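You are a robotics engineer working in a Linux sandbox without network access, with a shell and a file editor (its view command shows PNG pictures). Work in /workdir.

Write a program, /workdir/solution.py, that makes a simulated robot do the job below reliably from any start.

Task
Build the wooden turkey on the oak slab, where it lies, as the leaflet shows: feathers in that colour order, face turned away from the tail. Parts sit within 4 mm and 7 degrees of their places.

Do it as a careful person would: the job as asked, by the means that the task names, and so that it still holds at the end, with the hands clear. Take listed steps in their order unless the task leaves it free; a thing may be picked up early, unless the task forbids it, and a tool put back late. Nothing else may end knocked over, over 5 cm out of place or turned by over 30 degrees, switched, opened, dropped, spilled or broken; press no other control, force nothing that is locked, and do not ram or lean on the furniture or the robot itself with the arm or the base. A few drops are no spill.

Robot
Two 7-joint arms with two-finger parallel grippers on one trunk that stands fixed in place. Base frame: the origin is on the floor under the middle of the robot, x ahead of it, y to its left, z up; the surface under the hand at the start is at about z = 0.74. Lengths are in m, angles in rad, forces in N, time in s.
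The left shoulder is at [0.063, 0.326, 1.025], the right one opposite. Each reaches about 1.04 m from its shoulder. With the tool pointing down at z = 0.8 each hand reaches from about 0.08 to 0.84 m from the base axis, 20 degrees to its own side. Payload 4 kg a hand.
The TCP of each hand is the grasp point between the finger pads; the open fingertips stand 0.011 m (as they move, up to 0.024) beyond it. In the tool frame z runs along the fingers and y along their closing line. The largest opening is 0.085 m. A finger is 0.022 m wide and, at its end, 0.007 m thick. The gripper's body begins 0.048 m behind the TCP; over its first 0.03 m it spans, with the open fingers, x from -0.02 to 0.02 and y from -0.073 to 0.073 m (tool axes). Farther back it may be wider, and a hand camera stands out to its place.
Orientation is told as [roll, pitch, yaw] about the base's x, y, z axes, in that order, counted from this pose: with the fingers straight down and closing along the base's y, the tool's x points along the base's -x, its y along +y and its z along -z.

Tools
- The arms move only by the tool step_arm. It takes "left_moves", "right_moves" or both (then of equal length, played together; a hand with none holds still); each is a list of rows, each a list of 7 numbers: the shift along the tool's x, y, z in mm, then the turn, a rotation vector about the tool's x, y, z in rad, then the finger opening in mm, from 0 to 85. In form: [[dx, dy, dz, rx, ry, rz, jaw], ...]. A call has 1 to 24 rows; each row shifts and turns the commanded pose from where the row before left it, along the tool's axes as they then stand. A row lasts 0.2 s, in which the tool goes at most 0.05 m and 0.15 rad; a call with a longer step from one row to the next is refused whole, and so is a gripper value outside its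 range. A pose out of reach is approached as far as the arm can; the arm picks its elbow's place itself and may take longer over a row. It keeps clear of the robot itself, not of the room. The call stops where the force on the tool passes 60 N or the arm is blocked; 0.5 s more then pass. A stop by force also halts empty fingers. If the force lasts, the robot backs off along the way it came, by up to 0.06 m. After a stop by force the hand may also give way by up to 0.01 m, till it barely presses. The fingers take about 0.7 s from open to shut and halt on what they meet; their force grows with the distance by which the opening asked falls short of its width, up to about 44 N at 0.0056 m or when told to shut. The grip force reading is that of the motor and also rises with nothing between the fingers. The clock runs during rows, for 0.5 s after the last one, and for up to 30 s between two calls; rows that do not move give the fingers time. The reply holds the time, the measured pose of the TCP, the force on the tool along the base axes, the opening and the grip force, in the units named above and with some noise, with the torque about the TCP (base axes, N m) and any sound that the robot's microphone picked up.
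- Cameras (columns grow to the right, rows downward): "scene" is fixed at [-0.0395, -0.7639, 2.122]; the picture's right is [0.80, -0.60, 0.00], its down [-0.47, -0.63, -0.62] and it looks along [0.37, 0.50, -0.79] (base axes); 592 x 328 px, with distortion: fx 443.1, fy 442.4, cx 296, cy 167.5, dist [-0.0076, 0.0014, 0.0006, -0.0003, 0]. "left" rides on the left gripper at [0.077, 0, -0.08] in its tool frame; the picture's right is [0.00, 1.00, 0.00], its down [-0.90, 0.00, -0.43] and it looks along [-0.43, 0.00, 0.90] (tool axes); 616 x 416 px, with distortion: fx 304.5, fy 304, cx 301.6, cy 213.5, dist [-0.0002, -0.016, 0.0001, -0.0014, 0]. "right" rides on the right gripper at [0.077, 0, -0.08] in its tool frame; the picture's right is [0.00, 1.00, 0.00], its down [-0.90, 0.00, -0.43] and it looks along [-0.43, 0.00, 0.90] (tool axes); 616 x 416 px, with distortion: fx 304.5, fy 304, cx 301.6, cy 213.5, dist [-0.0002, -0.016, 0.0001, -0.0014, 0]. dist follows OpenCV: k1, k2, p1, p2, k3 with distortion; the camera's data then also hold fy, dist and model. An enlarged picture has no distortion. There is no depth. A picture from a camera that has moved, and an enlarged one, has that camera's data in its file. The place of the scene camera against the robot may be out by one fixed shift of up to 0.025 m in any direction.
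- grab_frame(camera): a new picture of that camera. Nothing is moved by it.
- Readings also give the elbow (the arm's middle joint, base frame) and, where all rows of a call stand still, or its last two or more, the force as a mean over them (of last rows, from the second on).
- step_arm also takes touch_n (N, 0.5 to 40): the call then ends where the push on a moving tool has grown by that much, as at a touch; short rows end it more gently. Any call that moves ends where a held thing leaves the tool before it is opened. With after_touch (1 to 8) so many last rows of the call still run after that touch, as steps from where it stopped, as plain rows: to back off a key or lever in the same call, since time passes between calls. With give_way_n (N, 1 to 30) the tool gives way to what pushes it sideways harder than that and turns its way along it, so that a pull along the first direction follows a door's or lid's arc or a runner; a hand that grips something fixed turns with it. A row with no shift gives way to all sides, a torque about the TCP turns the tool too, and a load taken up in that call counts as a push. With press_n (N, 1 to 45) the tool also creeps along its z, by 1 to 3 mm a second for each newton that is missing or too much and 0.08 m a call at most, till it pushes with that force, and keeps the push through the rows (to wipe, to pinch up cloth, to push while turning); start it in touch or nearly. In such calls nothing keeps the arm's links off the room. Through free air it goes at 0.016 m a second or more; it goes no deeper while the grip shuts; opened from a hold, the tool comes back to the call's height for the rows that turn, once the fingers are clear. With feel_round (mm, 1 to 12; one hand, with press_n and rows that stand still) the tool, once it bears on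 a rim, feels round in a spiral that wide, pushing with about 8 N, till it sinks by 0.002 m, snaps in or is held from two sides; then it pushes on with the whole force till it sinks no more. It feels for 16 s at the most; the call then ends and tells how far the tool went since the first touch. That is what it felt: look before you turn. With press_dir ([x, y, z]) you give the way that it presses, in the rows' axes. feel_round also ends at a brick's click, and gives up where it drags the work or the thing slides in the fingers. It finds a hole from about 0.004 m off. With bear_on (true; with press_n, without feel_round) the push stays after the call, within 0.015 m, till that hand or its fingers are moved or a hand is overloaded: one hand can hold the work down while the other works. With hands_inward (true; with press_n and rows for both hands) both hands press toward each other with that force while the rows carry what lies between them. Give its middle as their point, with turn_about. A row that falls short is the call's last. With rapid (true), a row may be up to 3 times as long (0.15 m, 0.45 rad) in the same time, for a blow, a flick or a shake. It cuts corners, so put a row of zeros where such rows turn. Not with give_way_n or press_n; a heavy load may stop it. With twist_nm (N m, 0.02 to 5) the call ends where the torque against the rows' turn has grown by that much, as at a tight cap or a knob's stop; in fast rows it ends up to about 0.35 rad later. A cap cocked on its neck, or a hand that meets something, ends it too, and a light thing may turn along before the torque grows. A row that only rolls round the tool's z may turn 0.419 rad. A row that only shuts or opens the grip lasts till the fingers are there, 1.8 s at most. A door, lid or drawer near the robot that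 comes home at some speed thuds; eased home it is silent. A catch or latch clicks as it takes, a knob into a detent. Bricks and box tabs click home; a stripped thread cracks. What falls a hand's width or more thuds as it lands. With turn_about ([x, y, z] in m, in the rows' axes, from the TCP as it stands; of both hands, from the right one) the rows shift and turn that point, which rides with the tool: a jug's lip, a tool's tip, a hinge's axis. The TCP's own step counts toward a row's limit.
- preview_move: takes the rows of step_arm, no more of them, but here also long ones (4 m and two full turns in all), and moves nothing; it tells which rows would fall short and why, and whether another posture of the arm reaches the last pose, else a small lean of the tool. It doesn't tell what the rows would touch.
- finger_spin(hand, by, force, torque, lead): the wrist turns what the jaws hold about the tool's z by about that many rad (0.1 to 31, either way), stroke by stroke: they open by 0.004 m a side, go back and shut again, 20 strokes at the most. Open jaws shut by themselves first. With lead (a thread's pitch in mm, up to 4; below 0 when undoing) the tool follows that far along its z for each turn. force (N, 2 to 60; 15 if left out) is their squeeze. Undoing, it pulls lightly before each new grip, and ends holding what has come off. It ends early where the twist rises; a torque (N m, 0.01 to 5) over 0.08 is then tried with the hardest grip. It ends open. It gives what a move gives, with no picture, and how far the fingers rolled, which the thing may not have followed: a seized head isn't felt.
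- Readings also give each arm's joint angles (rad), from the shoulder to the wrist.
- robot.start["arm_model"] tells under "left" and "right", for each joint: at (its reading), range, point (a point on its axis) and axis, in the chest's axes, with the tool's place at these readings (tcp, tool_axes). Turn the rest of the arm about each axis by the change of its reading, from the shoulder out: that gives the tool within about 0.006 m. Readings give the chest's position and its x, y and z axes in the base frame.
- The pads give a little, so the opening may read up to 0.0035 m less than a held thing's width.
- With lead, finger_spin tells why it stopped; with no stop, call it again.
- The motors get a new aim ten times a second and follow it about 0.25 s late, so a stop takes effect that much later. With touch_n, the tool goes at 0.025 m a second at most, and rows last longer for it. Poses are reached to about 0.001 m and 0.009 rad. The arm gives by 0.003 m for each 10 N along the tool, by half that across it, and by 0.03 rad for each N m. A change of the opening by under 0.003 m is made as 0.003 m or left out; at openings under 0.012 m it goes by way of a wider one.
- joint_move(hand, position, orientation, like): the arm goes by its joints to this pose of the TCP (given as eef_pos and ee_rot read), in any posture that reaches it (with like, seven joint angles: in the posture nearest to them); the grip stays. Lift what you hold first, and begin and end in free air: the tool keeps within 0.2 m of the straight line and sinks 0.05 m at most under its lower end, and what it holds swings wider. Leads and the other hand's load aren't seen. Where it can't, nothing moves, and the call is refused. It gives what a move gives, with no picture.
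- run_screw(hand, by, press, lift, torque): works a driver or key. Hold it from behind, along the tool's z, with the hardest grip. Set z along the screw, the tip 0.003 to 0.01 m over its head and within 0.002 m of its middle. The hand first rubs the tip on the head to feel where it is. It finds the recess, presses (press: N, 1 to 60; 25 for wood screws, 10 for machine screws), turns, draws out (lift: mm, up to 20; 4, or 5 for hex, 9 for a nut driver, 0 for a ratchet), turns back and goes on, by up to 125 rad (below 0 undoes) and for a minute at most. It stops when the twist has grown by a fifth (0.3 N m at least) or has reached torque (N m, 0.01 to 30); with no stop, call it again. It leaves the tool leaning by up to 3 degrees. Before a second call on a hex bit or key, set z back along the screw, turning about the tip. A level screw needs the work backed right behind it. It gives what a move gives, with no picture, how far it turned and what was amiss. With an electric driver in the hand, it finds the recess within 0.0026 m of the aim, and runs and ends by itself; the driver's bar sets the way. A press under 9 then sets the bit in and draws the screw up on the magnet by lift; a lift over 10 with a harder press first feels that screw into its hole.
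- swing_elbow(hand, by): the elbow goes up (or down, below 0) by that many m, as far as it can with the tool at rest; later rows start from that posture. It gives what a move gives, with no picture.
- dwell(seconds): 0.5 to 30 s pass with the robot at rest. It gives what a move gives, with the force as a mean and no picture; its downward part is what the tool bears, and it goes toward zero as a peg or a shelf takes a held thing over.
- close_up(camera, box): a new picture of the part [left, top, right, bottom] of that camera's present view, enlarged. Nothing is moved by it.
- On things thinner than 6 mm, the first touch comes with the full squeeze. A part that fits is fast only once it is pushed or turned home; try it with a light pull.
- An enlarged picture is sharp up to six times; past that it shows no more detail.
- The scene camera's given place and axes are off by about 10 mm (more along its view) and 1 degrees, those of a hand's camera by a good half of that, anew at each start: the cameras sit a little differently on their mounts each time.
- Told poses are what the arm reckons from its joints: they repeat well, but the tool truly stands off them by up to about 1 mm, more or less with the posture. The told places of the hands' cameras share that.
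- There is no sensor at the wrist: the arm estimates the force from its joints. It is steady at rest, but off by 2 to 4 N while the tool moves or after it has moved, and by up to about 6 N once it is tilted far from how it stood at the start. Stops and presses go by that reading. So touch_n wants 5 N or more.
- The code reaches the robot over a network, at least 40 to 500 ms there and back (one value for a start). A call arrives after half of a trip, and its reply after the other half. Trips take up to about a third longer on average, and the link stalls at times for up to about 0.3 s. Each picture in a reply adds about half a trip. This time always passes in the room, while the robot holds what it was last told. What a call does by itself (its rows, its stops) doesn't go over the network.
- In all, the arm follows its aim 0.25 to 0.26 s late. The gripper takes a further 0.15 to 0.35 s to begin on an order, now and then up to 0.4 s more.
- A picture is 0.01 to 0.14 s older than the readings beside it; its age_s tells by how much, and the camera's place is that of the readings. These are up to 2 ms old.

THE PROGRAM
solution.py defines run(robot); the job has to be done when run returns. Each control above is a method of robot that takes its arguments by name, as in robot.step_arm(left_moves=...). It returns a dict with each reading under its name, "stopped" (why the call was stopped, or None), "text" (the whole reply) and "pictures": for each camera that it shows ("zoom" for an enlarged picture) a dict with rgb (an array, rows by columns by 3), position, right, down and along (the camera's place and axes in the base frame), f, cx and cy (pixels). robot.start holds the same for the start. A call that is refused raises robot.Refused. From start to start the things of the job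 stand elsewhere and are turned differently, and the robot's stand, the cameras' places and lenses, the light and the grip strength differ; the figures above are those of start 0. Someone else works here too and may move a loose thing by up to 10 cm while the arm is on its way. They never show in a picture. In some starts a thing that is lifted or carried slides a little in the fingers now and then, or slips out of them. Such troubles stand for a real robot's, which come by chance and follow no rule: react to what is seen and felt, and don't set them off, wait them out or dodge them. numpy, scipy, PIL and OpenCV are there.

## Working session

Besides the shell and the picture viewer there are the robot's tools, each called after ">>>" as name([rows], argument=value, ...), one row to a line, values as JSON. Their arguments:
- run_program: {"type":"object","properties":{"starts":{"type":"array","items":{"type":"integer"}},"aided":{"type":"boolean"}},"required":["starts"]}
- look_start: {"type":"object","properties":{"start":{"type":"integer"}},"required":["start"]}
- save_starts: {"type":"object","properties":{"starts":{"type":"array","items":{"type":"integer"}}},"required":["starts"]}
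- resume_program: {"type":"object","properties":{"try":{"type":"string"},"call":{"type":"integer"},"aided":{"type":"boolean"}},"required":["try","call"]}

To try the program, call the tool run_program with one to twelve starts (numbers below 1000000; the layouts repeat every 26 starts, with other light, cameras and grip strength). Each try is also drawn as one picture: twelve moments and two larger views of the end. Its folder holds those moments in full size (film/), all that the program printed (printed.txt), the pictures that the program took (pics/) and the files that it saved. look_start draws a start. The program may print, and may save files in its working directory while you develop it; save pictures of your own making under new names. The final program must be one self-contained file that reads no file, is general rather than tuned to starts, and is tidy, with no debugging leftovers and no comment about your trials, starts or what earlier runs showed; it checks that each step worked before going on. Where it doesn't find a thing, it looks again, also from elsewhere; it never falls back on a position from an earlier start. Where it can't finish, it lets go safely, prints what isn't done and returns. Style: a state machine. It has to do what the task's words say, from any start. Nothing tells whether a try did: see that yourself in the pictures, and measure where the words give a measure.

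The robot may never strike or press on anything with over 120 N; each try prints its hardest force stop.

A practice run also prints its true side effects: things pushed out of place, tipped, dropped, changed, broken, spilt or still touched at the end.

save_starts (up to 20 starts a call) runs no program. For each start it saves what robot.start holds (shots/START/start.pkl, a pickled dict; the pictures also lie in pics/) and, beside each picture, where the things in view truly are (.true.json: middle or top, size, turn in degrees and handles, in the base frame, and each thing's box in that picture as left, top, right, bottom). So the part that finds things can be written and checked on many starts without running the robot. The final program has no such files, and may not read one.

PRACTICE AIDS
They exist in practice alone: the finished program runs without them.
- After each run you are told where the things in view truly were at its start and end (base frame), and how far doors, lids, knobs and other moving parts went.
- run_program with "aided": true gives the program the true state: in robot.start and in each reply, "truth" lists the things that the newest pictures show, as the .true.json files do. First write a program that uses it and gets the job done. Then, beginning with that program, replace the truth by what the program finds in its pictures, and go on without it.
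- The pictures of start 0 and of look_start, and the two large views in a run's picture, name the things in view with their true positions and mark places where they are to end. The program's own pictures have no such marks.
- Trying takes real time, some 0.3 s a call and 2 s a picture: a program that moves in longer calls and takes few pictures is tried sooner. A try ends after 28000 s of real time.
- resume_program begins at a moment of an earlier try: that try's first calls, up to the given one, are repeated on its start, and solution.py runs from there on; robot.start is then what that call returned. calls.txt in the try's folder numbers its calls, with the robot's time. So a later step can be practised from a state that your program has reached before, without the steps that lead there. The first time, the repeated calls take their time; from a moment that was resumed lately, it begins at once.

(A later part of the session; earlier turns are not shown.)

```bash
cd /workdir && cat src/50_world.py
```

```text
# ---------------------------------------------------------------- the world and the planner

FAR = 20 * MM
STANDOFF = 55
APPROACH = 22
HAND_OVER_COST = 25
DETOURS = grid((0, -90), (0, 60, 140, 220), (0, 70))[1:]
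MEETING_PLACES = [(0.41, 0.0, 0.92), (0.44, 0.0, 0.99)]
MEETING_TURNS = pose(Rotation.random(900, random_state=1).as_matrix())


class Trouble(Exception):
    """A step could not be done as planned."""


class Part(Thing):
    """A part of the turkey. Its seat is its finished pose in the axes of its host."""

    def __init__(self, name, kind, colour, host, entry):
        super().__init__(kind.shape, np.eye(4))
        self.name, self.kind, self.colour, self.host = name, kind, colour, host
        self.seat = entry @ shift(z=-kind.travel)
        self.known = self.seated = False

    @property
    def goal(self):
        return self.host.pose @ self.seat

    def misfit(self):
        """How far the part's middle is from its finished place, and by what angle it is turned from it."""
        middle = pose(at=self.shape.centre)
        return gap(self.kind.alike(self.pose, self.goal) @ middle, self.goal @ middle)


def parts_in_order(slab, colours):
    """The parts in the order of the leaflet's steps."""
    tail, body = Part("tail", TAIL, "tail", slab, TAIL_MORTISE), Part("body", BODY, "body", slab, BODY_MORTISE)
    head = Part("head", HEAD, "head", body, HEAD_SLOT)
    return [tail, *(Part(f"{c} feather", FEATHER, c, tail, s) for c, s in zip(colours, FEATHER_SLOTS)), body,
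            Part("pumpkin", PUMPKIN, "pumpkin", slab, SLAB_PEG),
            *(Part("wing", WING, "wing", body, s) for s in WING_SLOTS), head, Part("hat", HAT, "hat", head, HEAD_PEG)]


@dataclass
class Way:
    """One use of a grasp: the tool's poses on a short straight path, and the postures there."""
    arm: Arm
    grasp: Grasp
    path: np.ndarray
    joints: np.ndarray
    opening: float
    cost: float


@dataclass
class Meeting:
    """A hand-over: the giver's way in and out, and the taker's."""
    give: Way
    take: Way


def tightness(room):
    """The cost of having so little room."""
    return np.where(room < 1 * MM, np.inf, 12 * np.maximum(1 - room / (8 * MM), 0) ** 2)


def backed(tools, *distances):
    """For each tool pose, the poses at the given distances (mm) behind it."""
    return tools[..., None, :, :] @ np.array([shift(z=-d) for d in distances])


def hand_room(tools, opening, things, bulky=()):
    """How near a hand comes to the things; the bulky ones count only for its rear."""
    model = hand(opening)
    front = distance(apply(tools, model.front), things, FAR + 2 * MM) - model.margins
    rear = distance(apply(tools, model.rear), [*things, *bulky], FAR + 6 * MM) - 6 * MM
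    return np.minimum(np.minimum(front.min(-1), rear.min(-1)), FAR)


def link_room(arm, joints, things):
    """How near an arm's two long links come to the things at each of the postures."""
    points, share = arm.chain.forward(joints)[1], np.linspace(0, 1, 7)[:, None]
    links = np.hstack([points[:, [i]] * (1 - share) + points[:, [i + 2]] * share for i in (1, 3)])
    return distance(links, things, 0.2).min(1) - LINK_RADIUS - 15 * MM


def takers(held, grasps, turns):
    """The grasps, each in all its turns, that a second hand can come to while one holds the part.

    Gives for each the turned grasp, the grasp itself and the cost of its tightness.
    """
    out, giver = [], [Thing(hand(held.width).shape, held.tool)]
    for width in {grasp.width for grasp in grasps}:
        options = [(turn @ grasp.tool, grasp) for grasp in grasps if grasp.width == width
                   for turn in thin_out(turns, 8) if held.tool[:3, 2] @ (turn @ grasp.tool)[:3, 2] < 0.3]
        if options:
            rooms = hand_room(backed(np.array([tool for tool, _ in options]), 0, 20), width + 20, giver).min(1)
            out += [(Grasp(tool, width, grasp.cost), grasp, tightness(room - 3 * MM) + 2 * held.tool[:3, 2] @ tool[:3, 2])
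                    for (tool, grasp), room in zip(options, rooms) if room > 4 * MM]
    return out


def lets_go(held, taken):
    """Whether the giving hand can open and back off from the taking one."""
    return hand_room(backed(held.tool, 0, 20), held.width + 14, [Thing(hand(taken.width).shape, taken.tool)]).min() > 4 * MM


def pinches(part, things):
    """Grasps from above that suit the way a part lies: the pads meet it at opposite places."""
    points, found = apply(part.pose, part.shape.fine_skin) - part.centre, {}
    for yaw, tilt, lean in product(range(0, 180, 15), (-40, -20, 0, 20, 40), (-14, 0, 14)):
        turn = pose(at=part.centre) @ spin(EZ, yaw) @ pose(TOOL_DOWN) @ spin(EY, tilt) @ spin(EX, lean)
        local = np.float32(points @ turn[:3, :3] / MM)
        x, y, z = local.T
        places = grid(np.arange(x.min(), x.max(), 5), np.arange(z.min() + 4, min(z.max(), z.min() + 36), 2))
        aside, beyond = np.abs(x - np.float32(places[:, :1])), z - np.float32(places[:, 1:])
        sure, maybe = (aside < 9) & (beyond < -2), (aside < 13) & (beyond < 2)
        ends, touches, wedge, slight = [], [], 0, 0
        for side in (-1, 1):
            heights = np.where(sure, side * y, -99)
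            top = heights.max(1)
            wedge = wedge + np.where(maybe, side * y, -99).max(1) - top
            touching = np.float32(heights > top[:, None] - 0.7)
            touches.append(touching @ local[:, ::2] / touching.sum(1, keepdims=True))
            ends.append(side * top)
            slight = slight + 8 / touching.sum(1)
        width, middle = ends[1] - ends[0], (ends[0] + ends[1]) / 2
        skew = np.arctan2(np.linalg.norm(touches[0] - touches[1], axis=1), width) / DEG
        depth = places[:, 1] - np.maximum(touches[0], touches[1])[:, 1]
        cost = 3 + (skew / 12) ** 2 + wedge + slight + 0.4 * np.maximum(8 - depth, 0) + np.abs(places[:, 0]) / 25
        good = np.nonzero((width > 5) & (width < WIDEST - 10) & (skew < 22) & (wedge < 2.2))[0]
        if not len(good):
            continue
        tips = np.c_[places[good, 0], middle[good], places[good, 1]][:, None] + grid((-11, 0, 11), [0], [0])
        tips = np.hstack([tips + np.outer(side * (width[good] / 2 + out), EY)[:, None]
                          for side in (-1, 1) for out in (0, 6, 13)])
        for i, total in zip(good, cost[good] + tightness(distance(apply(turn, tips * MM), things, FAR).min(1))):
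            tool = inv(part.pose) @ turn @ shift(places[i, 0], middle[i], places[i, 1] - fingertip(width[i]))
            key = (yaw // 30, tilt, round(places[i, 0] / 10))
            if total < found.get(key, (np.inf,))[0]:
                found[key] = (total, tool, round(width[i]), cost[i])
    best = sorted(found.values(), key=lambda item: item[0])[:80]
    return [Grasp(tool @ roll, width, cost) for _, tool, width, cost in best for roll in FLIP]


def detours(arm, ends, tools, dice):
    """Sets of postures by which a route may go round things: over and behind its ends, then anywhere near."""
    vias = []
    for end, tool in zip(ends, tools):
        moved = np.array([shift(x, 0, z) @ tool @ shift(z=-back) for x, z, back in DETOURS])
        joints, cost = arm.chain.follow(moved[:, None], end)
        vias.append(joints[np.isfinite(cost), 0])
    yield np.vstack(vias)
    for scatter in (0.2, 0.45):
        shares = np.clip(dice.uniform(-0.3, 1.3, (30, 1)), 0, 1)
        joints = ends[0] + shares * (ends[1] - ends[0]) + dice.normal(0, scatter, (30, 7)) * (1, 1, 0, 1, 1, 1, 1)
        yield np.clip(joints, arm.chain.limits[:, 0] + JOINT_SPARE, arm.chain.limits[:, 1] - JOINT_SPARE)


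def lift_of(part):
    """The shift that takes a part clear: along its length if it stands or is in its place, else straight up."""
    axis = part.pose[:3, 2]
    stands = axis[2] > 0.96 or part.misfit()[0] < 25 * MM
    return pose(at=(axis if stands else EZ) * (part.kind.travel + 25) * MM)


class World:
    """Where everything is thought to be, and how the arms can move among it."""

    def __init__(self, start):
        self.left, self.right = self.arms = Arm(start, "left"), Arm(start, "right")
        self.left.other, self.right.other = self.right, self.left
        self.board = self.slab = self.leaflet = None
        self.parts = []
        self.mishaps, self.shunned, self.dice = [], [], np.random.default_rng(0)

    def things(self, *without):
        if self.board is None:
            return [Thing(TRUNK, np.eye(4)), Thing(ROOM, pose(at=(0.6, 0, TABLE_TOP + 0.2)))]
        fixed = [Thing(TRUNK, np.eye(4)), Thing(ROOM, self.board.pose), Thing(STOPPERS, self.board.pose),
                 Thing(LEAFLET_STAND, self.leaflet.pose), self.board, self.slab]
        return [t for t in fixed + [p for p in self.parts if p.known] if t not in without]

    def seen(self, *without):
        """The things whose edges show in pictures."""
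        return [t for t in [self.board, self.slab, Thing(STOPPERS, self.board.pose)]
                + [p for p in self.parts if p.known] if t not in without]

    def ground(self, points):
        """The points of the table, the board or the slab that lie under the given ones."""
        out = points.copy()
        out[:, 2] = self.board.pose[2, 3] - BOARD_THICKNESS
        for thing in (self.board, self.slab):
            top = thing.shape.solids[0]
            over = top.heights(apply(inv(thing.pose), points) * (1, 1, 0) + top.centre * EZ).max(1) < 0
            out[over, 2] = thing.pose[2, 3] + top.high[2]
        return out

    def clutter(self):
        return [] if self.board is None else [Thing(CLUTTER, self.board.pose)]

    def room(self, arm, joints, things, tools=None, opening=None):
        """How near an arm and its load come to the things at each of the postures."""
        tools = arm.chain.forward(joints)[0] if tools is None else tools
        out = np.minimum(hand_room(tools, opening or arm.opening, things, self.clutter()),
                         link_room(arm, joints, things))
        if arm.load:
            out = np.minimum(out, distance(apply(tools @ arm.hold, arm.load.shape.skin), things, FAR).min(1))
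        return out

    def unsure(self):
        """The space in which parts that have not been found may be standing."""
        found = self.board is None or (self.parts and all(part.known for part in self.parts))
        return [] if found else [Thing(LOW_SPACE, self.board.pose)]

    def obstacles(self, arm):
        return self.things(arm.load) + arm.other.things()

    def route(self, arm, goal, tool):
        """Postures that lead to the goal posture by straight joint moves, or None."""
        things, chain = self.obstacles(arm) + self.unsure(), arm.chain
        ends = np.array([arm.joints, goal])
        end_places, end_room = chain.forward(ends)[0][:, :3, 3], self.room(arm, ends, things)
        if end_room[1] < min(end_room[0], 0):
            return None

        def clear(joints):
            away = np.linalg.norm(chain.forward(joints)[0][:, None, :3, 3] - end_places, axis=2)
            return self.room(arm, joints, things) >= np.minimum((end_room + 0.25 * away).min(1), 18 * MM) - 1.5 * MM

        @lru_cache(maxsize=None)
        def free(a, b):
            joints = np.linspace(stops[a], stops[b], int(np.abs(stops[a] - stops[b]).max() / 0.035) + 2)
            return all(clear(joints[i::4]).all() for i in (1, 3, 2, 0) if i < len(joints))

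        stops = ends
        if free(0, 1):
            return [goal]
        for more in detours(arm, ends, (arm.pose, tool), self.dice):
            stops = np.vstack([stops, more[clear(more)]]) if len(more) else stops
            times = travel_time(stops[:, None], stops) + 0.3
            for _ in range(400):
                before = dijkstra(times, indices=0, return_predecessors=True)[1]
                if before[1] < 0:
                    break
                path = [1]
                while path[0]:
                    path.insert(0, before[path[0]])
                blocked = next((leg for leg in zip(path, path[1:]) if not free(*sorted(leg))), None)
                if blocked is None:
                    return list(stops[path[1:]])
                times[blocked] = times[blocked[::-1]] = 0
        return None

    def viewpoints(self, arm, groups, prefer, ranges=(0.25, 0.34), lowest=20, keep_clear=()):
        """Tool poses and postures, best first, from which an arm's camera sees each group of points.

        prefer gives a further cost from the tool poses, the lines of sight and the shares seen.
        """
        target = np.mean([points.mean(0) for points in groups], 0)
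        sights = np.array([(spin(EZ, heading) @ spin(EY, dip))[:3, 0] for dip in range(lowest, 86, 13)
                           for heading in np.arange(0, 360, 18 / np.cos(dip * DEG))])
        eyes = np.vstack([target - reach * sights for reach in ranges])
        rolls = spin(EZ, np.arange(0, 360, 40)) @ spin(EX, -8) @ inv(arm.lens @ arm.mount.pose)
        tools = ((pose(at=eyes) @ facing(target - eyes))[:, None] @ rolls).reshape(-1, 4, 4)
        joints, cost = arm.chain.follow(tools[:, None], arm.joints)
        eye = np.repeat(np.arange(len(eyes)), len(rolls))
        seen = apply(inv(arm.camera), target)
        if abs(seen[0]) < 0.6 * seen[2] and -0.45 * seen[2] < seen[1] < 0.1 * seen[2] < 0.1 * (max(ranges) + 0.1):
            eyes, eye = np.vstack([eyes, arm.camera[:3, 3]]), np.r_[eye, len(eyes)]
            tools, joints, cost = np.r_[tools, [arm.pose]], np.r_[joints, [[arm.joints]]], np.r_[cost, -2.5]
        keep = np.isfinite(cost)
        if not keep.any():
            return
        tools, joints, cost = tools[keep], joints[keep, 0], cost[keep]
        used, eye = np.unique(eye[keep], return_inverse=True)
        things = self.obstacles(arm)
        share = np.min([1 - hidden(eyes[used, None], thin_out(points, 40), things).mean(1) for points in groups], 0)
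        share = (share / max(share.max(), 0.25))[eye]
        crossed = (arm.other.pose[1, 3] - tools[:, 1, 3]) * arm.sign + 0.05
        cost = cost + 40 * np.maximum(crossed, 0) + prefer(tools, unit(target - eyes[used])[eye], share)
        for place in self.shunned:
            cost += 6 * (np.linalg.norm(eyes[used] - place, axis=1) < 0.09)[eye]
        order = [i for i in np.argsort(cost) if share[i] > 0.2]
        for first in range(0, len(order), 12):
            batch = order[first:first + 12]
            for i, room in zip(batch, self.room(arm, joints[batch], [*things, *keep_clear, *self.unsure()],
                                                tools[batch])):
                if room >= 18 * MM:
                    yield tools[i], joints[i], cost[i]

    def wariness(self, part, grasp):
        """The cost of a grasp's being like those that have failed on this part."""
        return sum(8 for other, failed in self.mishaps
                   if other is part and (np.array(gap(failed.tool, grasp.tool)) < (10 * MM, 25 * DEG)).all())

    def ways(self, arm, part, where, grasps, outward, gaps, placing):
        """The ways, best first, in which an arm can take a part from a pose or put it there.

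        A path runs from the standoff behind the grasp, by the grasp, to where the part is clear.
        """
        things, ways = self.things(part), []
        options = [(grasp, where @ turn @ grasp.tool) for grasp in grasps for turn in part.kind.turns]
        options = [(grasp, tool) for grasp, tool in options if tool[2, 2] < 0.2]
        if not options:
            return ways
        paths = np.array([[tool @ shift(z=-STANDOFF), tool, outward @ tool] for _, tool in options])
        joints, cost = arm.chain.follow(paths[:, ::-1] if placing else paths, arm.joints)
        joints = joints[:, ::-1] if placing else joints
        cost = cost + [grasp.cost + self.wariness(part, grasp) for grasp, _ in options]
        cost += tightness(link_room(arm, joints.reshape(-1, 7), things).reshape(-1, 3).min(1))
        widths = np.array([grasp.width for grasp, _ in options])
        for width in set(widths[np.isfinite(cost)]):
            rows = np.nonzero(np.isfinite(cost) & (widths == width))[0]
            shut = hand_room(paths[rows, 1], width, things, self.clutter())
            rows, shut = rows[shut > 1 * MM], shut[shut > 1 * MM]
            if not len(rows):
                continue
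            carried = np.stack([between(np.eye(4), outward, share) @ paths[rows, 1] for share in (0.3, 0.6, 1)], 1)
            shut = np.minimum(shut, hand_room(carried, width, things, self.clutter()).min(1))
            sweep = backed(paths[rows, 1], 0, 18, 36, STANDOFF)
            rooms = [np.minimum(shut, hand_room(sweep, width + extra, things, self.clutter()).min(1)) for extra in gaps]
            extra_cost = np.array([tightness(room) + 1.5 * i for i, room in enumerate(rooms)])
            ways += [Way(arm, options[row][0], paths[row], joints[row], width + gaps[best], cost[row] + added)
                     for row, best, added in zip(rows, extra_cost.argmin(0), extra_cost.min(0)) if np.isfinite(added)]
        return sorted(ways, key=lambda way: way.cost)

    def picks(self, part):
        """The ways, best first, in which either arm can take a part from where it is."""
        grasps = part.kind.grasps + (pinches(part, self.things(part)) if part.pose[2, 2] < 0.96 else [])
        return sorted((way for arm in self.arms
                       for way in self.ways(arm, part, part.pose, grasps, lift_of(part), (24, 12, 7), False)),
                      key=lambda way: way.cost)

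    def placings(self, arm, part, grasps):
        outward = pose(at=part.goal[:3, 2] * (part.kind.travel + APPROACH) * MM)
        return self.ways(arm, part, part.goal, grasps, outward, (14,), True)

    def meeting(self, part, hold, taken, then):
        """The best place for a hand-over, or None; then is the posture that the taker has to go on to."""
        giver, taker, grasp, things = hold.arm, hold.arm.other, hold.grasp, self.things(part)
        middle, opening = pose(at=-(grasp.tool[:3, 3] + taken.tool[:3, 3]) / 2), taken.width + 20
        places = np.concatenate([pose(at=at) @ MEETING_TURNS @ middle for at in MEETING_PLACES])
        gives, takes = backed(places @ grasp.tool, 0, STANDOFF), backed(places @ taken.tool, STANDOFF, 0)
        give_joints, give_cost = giver.chain.follow(gives, hold.joints[-1])
        take_joints, take_cost = taker.chain.follow(takes, taker.joints)
        cost = give_cost + take_cost + (0 if then is None else travel_time(take_joints[:, 1], then))
        for i in np.argsort(cost)[:min(80, np.isfinite(cost).sum())]:
            links = giver.things(give_joints[i, 0], gives[i, 0], grasp.width)[1:]
            if min(hand_room(gives[i], grasp.width, things, self.clutter()).min(),
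                   link_room(giver, give_joints[i], things).min(),
                   self.room(taker, take_joints[i], things + links, takes[i], opening).min()) > 15 * MM:
                return Meeting(Way(giver, grasp, gives[i], give_joints[i], grasp.width + 14, give_cost[i]),
                               Way(taker, taken, takes[i], take_joints[i], opening, take_cost[i]))
        return None

    def hand_overs(self, part, holds, ends):
        """Hand-overs, best first: to a grasp that can seat the part, then to one that leads to such a grasp."""
        kind, options = part.kind, []
        for hold in holds:
            last = ends[hold.arm.other]
            options += [(hold.cost + cost + last[grasp][0].cost + self.wariness(part, taken), hold, taken,
                         last[grasp][0].joints[2]) for taken, grasp, cost in takers(hold.grasp, last, kind.turns)]
        yield from sorted(options, key=lambda option: option[0])[:60]
        options = [(hold.cost + cost + grasp.cost + self.wariness(part, taken) + 2 * HAND_OVER_COST, hold, taken, None)
                   for hold in holds for taken, grasp, cost in takers(hold.grasp, kind.grasps, kind.turns)]
        for cost, hold, taken, then in sorted(options, key=lambda option: option[0])[:400]:
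            if any(tight < 6 and lets_go(taken, last) for last, _, tight in takers(taken, ends[hold.arm], kind.turns)):
                yield cost, hold, taken, then

    def plan(self, part, holds):
        """The cheapest way on from one of the holds: (hold, placing) or (hold, meeting)."""
        ends, direct, unlike_holds = {arm: {} for arm in self.arms}, (np.inf, None, None), {}
        for arm in self.arms:
            own = [hold for hold in holds if hold.arm is arm]
            for way in self.placings(arm, part, list(dict.fromkeys([hold.grasp for hold in own] + part.kind.grasps))):
                way.cost -= travel_time(arm.joints, way.joints[2])
                for hold in (hold for hold in own if hold.grasp is way.grasp):
                    cost = hold.cost + way.cost + travel_time(hold.joints[-1], way.joints[2])
                    direct = (cost, hold, way) if cost < direct[0] else direct
                if way.grasp in part.kind.grasps:
                    ends[arm].setdefault(way.grasp, []).append(way)
        for hold in holds:
            place = np.round(np.r_[hold.grasp.tool[:3, 3] / (15 * MM), hold.grasp.tool[:3, 2] * 1.5])
            unlike_holds.setdefault((hold.arm, *place), hold)
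        if holds and direct[0] > holds[0].cost + HAND_OVER_COST:
            for cost, hold, taken, then in self.hand_overs(part, list(unlike_holds.values())[:16], ends):
                if cost + HAND_OVER_COST > direct[0]:
                    break
                meeting = lets_go(hold.grasp, taken) and self.meeting(part, hold, taken, then)
                if meeting:
                    return hold, meeting
        if not direct[1]:
            raise Trouble(f"no way to bring the {part.name} to its place")
        return direct[1:]
```

```bash
cd /workdir && cat src/30_vision.py src/40_arm.py
```

```text
# ---------------------------------------------------------------- fitting models to pictures

EDGE_CONTRAST = 0.025


class View:
    """One picture. The camera's true pose is the told one, corrected by its mount's error."""

    def __init__(self, picture, told, mount, blockers=(), blue=0.0):
        self.rgb = np.asarray(picture["rgb"])
        self.image = cv2.GaussianBlur(np.log(self.rgb.astype(np.float32) + 20), (0, 0), 0.8)
        self.focal = np.array([picture["f"], picture.get("fy", picture["f"])])
        self.middle = np.array([picture["cx"], picture["cy"]]) - 0.5
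        self.lens = picture.get("dist")
        self.told, self.mount, self.blockers, self.blue = told, mount, list(blockers), blue

    @property
    def camera(self):
        return self.told.pose @ self.mount.pose

    def project(self, points):
        local = apply(inv(self.camera), points)
        flat = local[..., :2] / np.maximum(local[..., 2:], 1e-3)
        if self.lens is not None:
            k1, k2, p1, p2 = self.lens[:4]
            x, y = np.clip(flat[..., 0], -1.1, 1.1), np.clip(flat[..., 1], -0.8, 0.8)
            r = x * x + y * y
            grow = k1 * r + k2 * r * r
            flat = flat + np.stack([x * grow + 2 * p1 * x * y + p2 * (r + 2 * x * x),
                                    y * grow + 2 * p2 * x * y + p1 * (r + 2 * y * y)], -1)
        return flat * self.focal + self.middle

    def rays(self, pixels):
        """The directions in which the pixels look."""
        return unit(np.c_[(pixels - self.middle) / self.focal, np.ones(len(pixels))]) @ self.camera[:3, :3].T

    @cached_property
    def colours(self):
        """For each pixel: log red/green, log green/blue and log brightness, less those of the blue board."""
        rgb = cv2.GaussianBlur(self.rgb.astype(np.float32), (0, 0), 1.0) + 8
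        return np.log(np.dstack([rgb[..., 0] / rgb[..., 1], rgb[..., 1] / rgb[..., 2], rgb.mean(2)])) - np.float32(self.blue)

    def colours_at(self, points):
        pixels = np.round(self.project(points)).astype(int)
        return self.colours[pixels[..., 1], pixels[..., 0]]

    def inside(self, pixels, border=2):
        return ((pixels > border) & (pixels < np.array(self.rgb.shape[1::-1]) - 1 - border)).all(-1)

    def shows(self, points, things):
        """Which of the points lie in the picture and are hidden neither by the things nor by the robot."""
        out = self.inside(self.project(points), 4)
        out[out] = ~hidden(self.camera[:3, 3], points[out], [*things, *self.blockers])
        return out

    def explained(self, things, printed):
        """The pixels that show the robot, one of the printed things, or an edge of one of the things."""
        mask = np.zeros(self.rgb.shape[:2], np.uint8)
        for thing in [*printed, *self.blockers]:
            for solid in thing.shape.solids:
                corners = apply(thing.pose, solid.corners)
                corners = corners[apply(inv(self.camera), corners)[:, 2] > 0.02]
                if len(corners) > 2:
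                    cv2.fillConvexPoly(mask, cv2.convexHull(np.round(self.project(corners)).astype(np.int32)), 1)
        for thing in things:
            points, ways = self.outline(thing, things)
            ends = points[:, None] + ways[:, None] * thing.shape.spacing * np.array([[-0.6], [0.6]])
            cv2.polylines(mask, np.round(self.project(ends)).astype(np.int32), False, 1, 2)
        return mask

    def tint(self, points, things):
        """The middle colour of those of the points that the picture shows, or None."""
        points = points[self.shows(points, things)]
        return np.median(self.colours_at(points), axis=0) if len(points) > 8 else None

    def outline(self, thing, others=()):
        """Points on the edges of a thing that this picture shows, and the edges' directions."""
        rows = thing.shape.outline(apply(inv(thing.pose), self.camera[:3, 3]))
        points, ways = apply(thing.pose, rows[:, :3]), rows[:, 3:6] @ thing.pose[:3, :3].T
        keep = self.shows(points, [other for other in dict.fromkeys(others) if other is not thing])
        return points[keep], ways[keep]


def sample(image, pixels):
    pixels = pixels.astype(np.float32)
    return cv2.remap(image, pixels[..., 0], pixels[..., 1], cv2.INTER_LINEAR, borderMode=cv2.BORDER_REPLICATE)


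class Matches:
    """For each point of a thing's outline, the picture's edges that lie across from it."""

    def __init__(self, view, thing, points, ways, reach):
        self.view, self.thing, self.points, self.ways = view, thing, points, ways
        camera = view.camera
        self.pixels = view.project(points)
        along = unit(view.project(points + 0.1 * MM * ways) - self.pixels)
        self.across = along[:, ::-1] * (1, -1)
        local = apply(inv(camera), points)
        self.scale = view.focal[0] / local[:, 2]
        slope = np.c_[self.across, -(self.across * local[:, :2]).sum(1) / local[:, 2]]
        self.slope = (slope * self.scale[:, None]) @ camera[:3, :3].T
        width = int(np.clip(reach * np.median(self.scale), 3, 70)) + 2
        steps = np.arange(-width, width + 1)
        lines = self.pixels[:, None] + steps[:, None] * self.across[:, None]
        profile = sum(sample(view.image, lines + side * along[:, None]) for side in (-1.5, 0, 1.5)) / 3
        change = np.linalg.norm(profile[:, 2:] - profile[:, :-2], axis=2) / 2
        left, mid, right = change[:, :-2], change[:, 1:-1], change[:, 2:]
        peak = (mid >= left) & (mid > right)
        place = steps[2:-2] + 0.5 * (left - right) / np.minimum(left - 2 * mid + right, -1e-9) * peak
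        strength = peak * mid ** 3 / (mid ** 3 + EDGE_CONTRAST ** 3)
        order = np.argsort(-strength * (1 + mid) * np.exp(-(place / width) ** 2), axis=1)[:, :6]
        self.place = np.take_along_axis(place, order, 1)
        self.strength = np.take_along_axis(strength, order, 1)

    def jacobian(self, frame_pose):
        turn = frame_pose[:3, :3]
        return np.hstack([self.slope @ turn, np.cross(self.points - frame_pose[:3, 3], self.slope) @ turn])

    def pull(self, moved, blur):
        """How far each point is drawn toward edges near it (pixels), and how firmly (0 to 1)."""
        width = np.maximum(blur * self.scale, 0.7)[:, None]
        off = self.place - moved[..., None]
        weight = self.strength * np.exp(-0.5 * (off / width) ** 2)
        total = weight.sum(-1)
        return (weight * off).sum(-1) / (total + 1e-9), total / (total + 0.15), weight.max(-1)


def match(views, things, others, reach):
    out = []
    for view, thing in product(views, things):
        points, ways = view.outline(thing, [*things, *others])
        if len(points) > 5:
            out.append(Matches(view, thing, points, ways, reach))
    return out


def refine(views, things, others=(), blurs=(2.0, 1.2, 0.7, 0.4, 0.25, 0.25)):
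    """Moves every doubtful frame so that the things' edges fall on those in the pictures.

    blurs (mm) says, round by round, how far off an edge may be. Returns the information matrix's
    inverse for each frame.
    """
    frames = [*things, *(v.told for v in views), *(v.mount for v in views)]
    frames = [f for f in dict.fromkeys(frames) if f.covariance is not None]
    slot = {f: slice(6 * i, 6 * i + 6) for i, f in enumerate(frames)}
    stiffness = block_diag(*(np.linalg.inv(f.covariance) for f in frames))
    for blur in np.array(blurs) * MM:
        found = match(views, things, others, 3 * blur)
        jacobians = []
        for m in found:
            rows = np.zeros((len(m.points), len(stiffness)))
            for frame, where, sign in ((m.thing, m.thing.pose, 1), (m.view.told, m.view.told.pose, -1),
                                       (m.view.mount, m.view.camera, -1)):
                if frame in slot:
                    rows[:, slot[frame]] = sign * m.jacobian(where)
            jacobians.append(rows)
        offset = np.concatenate([log6(inv(f.guess) @ f.pose) for f in frames])
        step = np.zeros(len(stiffness))
        for _ in range(4):
            normal, force = stiffness, -stiffness @ (offset + step)
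            for m, rows in zip(found, jacobians):
                off, firm, _ = m.pull(rows @ step, blur)
                weight = firm / (1.0 + (np.maximum(0.3 * MM, blur) * m.scale) ** 2)
                normal = normal + rows.T @ (rows * weight[:, None])
                force = force + rows.T @ (weight * off)
            step += np.linalg.solve(normal, force)
        for f in frames:
            f.pose = f.pose @ exp6(step[slot[f]])
    covariance = np.linalg.inv(normal)
    return {f: covariance[slot[f], slot[f]] for f in frames}


def support(views, thing, others=(), blur=0.4):
    """The share of a thing's outline that the pictures bear out, and the number of points tried."""
    found = match(views, [thing], others, 3 * blur * MM)
    if not found:
        return 0.0, 0
    hits = np.concatenate([m.pull(np.zeros(len(m.points)), blur * MM)[2] for m in found])
    return float(hits.mean()), len(hits)


def fit(views, things, others, reaches=(1.2, 3, 5), guesses=()):
    """Refines with ever wider searches for edges (mm), then from other guesses at the first thing's pose.

    Keeps the best result, and gives the share of each thing's outline that it bears out.
    """
    frames = [*things, *(view.told for view in views)]
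    start, best = [frame.pose for frame in frames], (-np.inf, None)
    for reach, first in [(reach, start[0]) for reach in reaches] + [(2.5, guess) for guess in guesses]:
        for frame, where in zip(frames, [first, *start[1:]]):
            frame.put(where, frame.covariance)
        refine(views, things, others, np.geomspace(reach, 0.3, 4 + int(reach)))
        shares, counts = np.array([support([view], thing, [*things, *others], 0.5)
                                   for view, thing in product(views, things)]).T
        merit = (shares - 0.45) @ np.sqrt(counts)
        if merit > best[0]:
            best = (merit + 0.15, [frame.pose for frame in frames])
        if (shares[counts > 25] > 0.82).all():
            break
    for frame, where in zip(frames, best[1]):
        frame.pose = where
    return [support(views, thing, [*things, *others], 0.5)[0] for thing in things]

# ---------------------------------------------------------------- the arms

TOOL_DOWN = np.diag([-1.0, 1.0, -1.0])
JOINT_SPARE = np.array([0.15, 0.15, 0.15, 0.14, 0.15, 0.12, 0.15])
LINK_RADIUS, ELBOW_ROOM = 52 * MM, 150 * MM
LINKS = [Shape([turned([(LINK_RADIUS / MM, -50), (LINK_RADIUS / MM, length + 50)], count=10)]) for length in (421, 314)]


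class Chain:
    """An arm's kinematics, for many postures at once."""

    def __init__(self, start, side):
        model = start["arm_model"][side]
        chest = pose(np.array(start["chest axes"]).T, start["chest position"])
        self.zero, self.limits = np.array(model["at"]), np.array(model["range"])
        self.points = apply(chest, np.array(model["point"]))
        self.axes = unit(np.array(model["axis"])) @ chest[:3, :3].T
        self.tool = chest @ pose(np.array(model["tool_axes"]).T, model["tcp"])
        self.wrist = apply(inv(self.tool), self.points[5])
        self.shoulder = np.r_[self.points[0, :2], self.points[1, 2]]
        self.upper, self.fore = (np.linalg.norm(self.points[i + 2] - self.points[i]) for i in (1, 3))

    def forward(self, joints):
        """The tool's poses and the joints' points and axes."""
        carry, points, axes = np.eye(4), [], []
        for i, (point, axis) in enumerate(zip(self.points, self.axes)):
            turn = Rotation.from_rotvec(np.outer(joints[:, i] - self.zero[i], axis)).as_matrix()
            carry = carry @ pose(turn, point - turn @ point)
            points.append(carry[:, :3, :3] @ point + carry[:, :3, 3])
            axes.append(carry[:, :3, :3] @ axis)
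        return carry @ self.tool, np.stack(points, 1), np.stack(axes, 1)

    def solve(self, tools):
        """The two postures, elbow up and wrist bent either way, for each tool pose; and their strain.

        The strain grows near the joints' limits and is infinite where the pose cannot be had.
        """
        flat = tools.reshape(-1, 4, 4)
        wrists = flat[:, :3, :3] @ self.wrist + flat[:, :3, 3]
        aim, joints, miss = wrists - self.shoulder, np.zeros((len(flat), 7)), 0
        for _ in range(4):
            aim = aim + miss
            bend = ((aim ** 2).sum(1) - self.upper ** 2 - self.fore ** 2) / (2 * self.upper * self.fore)
            bend = np.arccos(np.clip(bend, -1, 1))
            joints[:, 0], joints[:, 3] = np.arctan2(aim[:, 1], aim[:, 0]) * np.sign(self.axes[0, 2]), bend
            joints[:, 1] = (np.arctan2(np.hypot(aim[:, 0], aim[:, 1]), aim[:, 2])
                            - np.arctan2(self.fore * np.sin(bend), self.upper + self.fore * np.cos(bend)))
            straight, points, axes = self.forward(joints)
            miss = wrists - points[:, 5]
        basis = np.stack([np.cross(axes[:, 5], axes[:, 4]), axes[:, 5], axes[:, 4]], -1)
        turn = basis.swapaxes(1, 2) @ flat[:, :3, :3] @ straight[:, :3, :3].swapaxes(1, 2) @ basis
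        cramped = np.maximum(ELBOW_ROOM - TRUNK.distance(points[:, 3], 1.0), 0) / (10 * MM)
        joints[:, 4] = np.arctan2(turn[:, 1, 2], turn[:, 0, 2])
        joints[:, 5] = np.arccos(np.clip(turn[:, 2, 2], -1, 1))
        joints[:, 6] = np.arctan2(turn[:, 2, 1], -turn[:, 2, 0]) * np.sign((axes[:, 4] * axes[:, 6]).sum(1))
        joints = np.stack([joints, joints * (1, 1, 1, 1, 1, -1, 1) + (0, 0, 0, 0, np.pi, 0, np.pi)], 1)
        joints = (joints + np.pi) % (2 * np.pi) - np.pi
        spare = np.minimum(joints - self.limits[:, 0], self.limits[:, 1] - joints) - JOINT_SPARE
        strain = (3 * np.maximum(0.25 - spare, 0)).sum(-1) + 8 * np.maximum(0.4 - np.abs(joints[..., 5]), 0)
        strain += cramped[:, None]
        strain[(spare.min(-1) < 0) | (np.linalg.norm(miss, axis=1) > 2 * MM)[:, None]] = np.inf
        return joints.reshape(tools.shape[:-2] + (2, 7)), strain.reshape(tools.shape[:-2] + (2,))

    def follow(self, paths, start):
        """For each path of tool poses: the postures along it that suit an arm now at start, and their cost."""
        joints, strain = self.solve(paths)
        cost = strain.max(1) + travel_time(start, joints[:, 0])
        cost[np.abs(joints - joints[:, :1]).max((1, 3)) > 1.2] = np.inf
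        return joints[np.arange(len(paths)), :, cost.argmin(1)], cost.min(1)


def travel_time(a, b):
    """Roughly the seconds between two postures; bending the wrist the other way is slow."""
    change = np.abs(a - b)
    return (change.max(-1) + 0.2 * change.sum(-1)) * np.where(a[..., 5] * b[..., 5] < 0, 2.5, 1.0)


def camera_pose(picture):
    axes = np.column_stack([picture["right"], picture["down"], picture["along"]])
    return pose(Rotation.from_matrix(axes).as_matrix(), picture["position"])


class Arm:
    """An arm's readings, the pose and opening that it was last told, and what it holds."""

    def __init__(self, start, side):
        self.side, self.chain = side, Chain(start, side)
        self.sign = np.sign(self.chain.shoulder[1])
        self.read(start)
        self.aim, self.jaw = self.pose, 85.0
        self.picture = start["pictures"][side]
        self.lens = inv(self.pose) @ camera_pose(self.picture)
        self.mount = Frame(np.eye(4))
        self.blue = np.zeros(3)
        self.load = self.hold = self.grasp = self.other = None

    def read(self, reply):
        turn = Rotation.from_euler("xyz", reply[f"{self.side}_ee_rot"]).as_matrix() @ TOOL_DOWN
        self.pose = pose(turn, reply[f"{self.side}_eef_pos"])
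        self.joints = np.array(reply[f"{self.side}_joint angles"])
        self.opening = reply[f"{self.side}_opening"] / MM
        self.force = np.array(reply[f"{self.side}_force"])

    @property
    def camera(self):
        return self.pose @ self.lens @ self.mount.pose

    def things(self, joints=None, tool=None, opening=None):
        """The hand and the two long links as they stand now, or as they would at the given posture."""
        if joints is None:
            joints, tool, opening = self.joints, self.pose, self.opening
        points = self.chain.forward(joints[None])[1][0, 1::2]
        return [Thing(hand(opening).shape, tool)] + [Thing(shape, pose(at=a) @ facing(b - a))
                                                     for shape, a, b in zip(LINKS, points, points[1:])]
```

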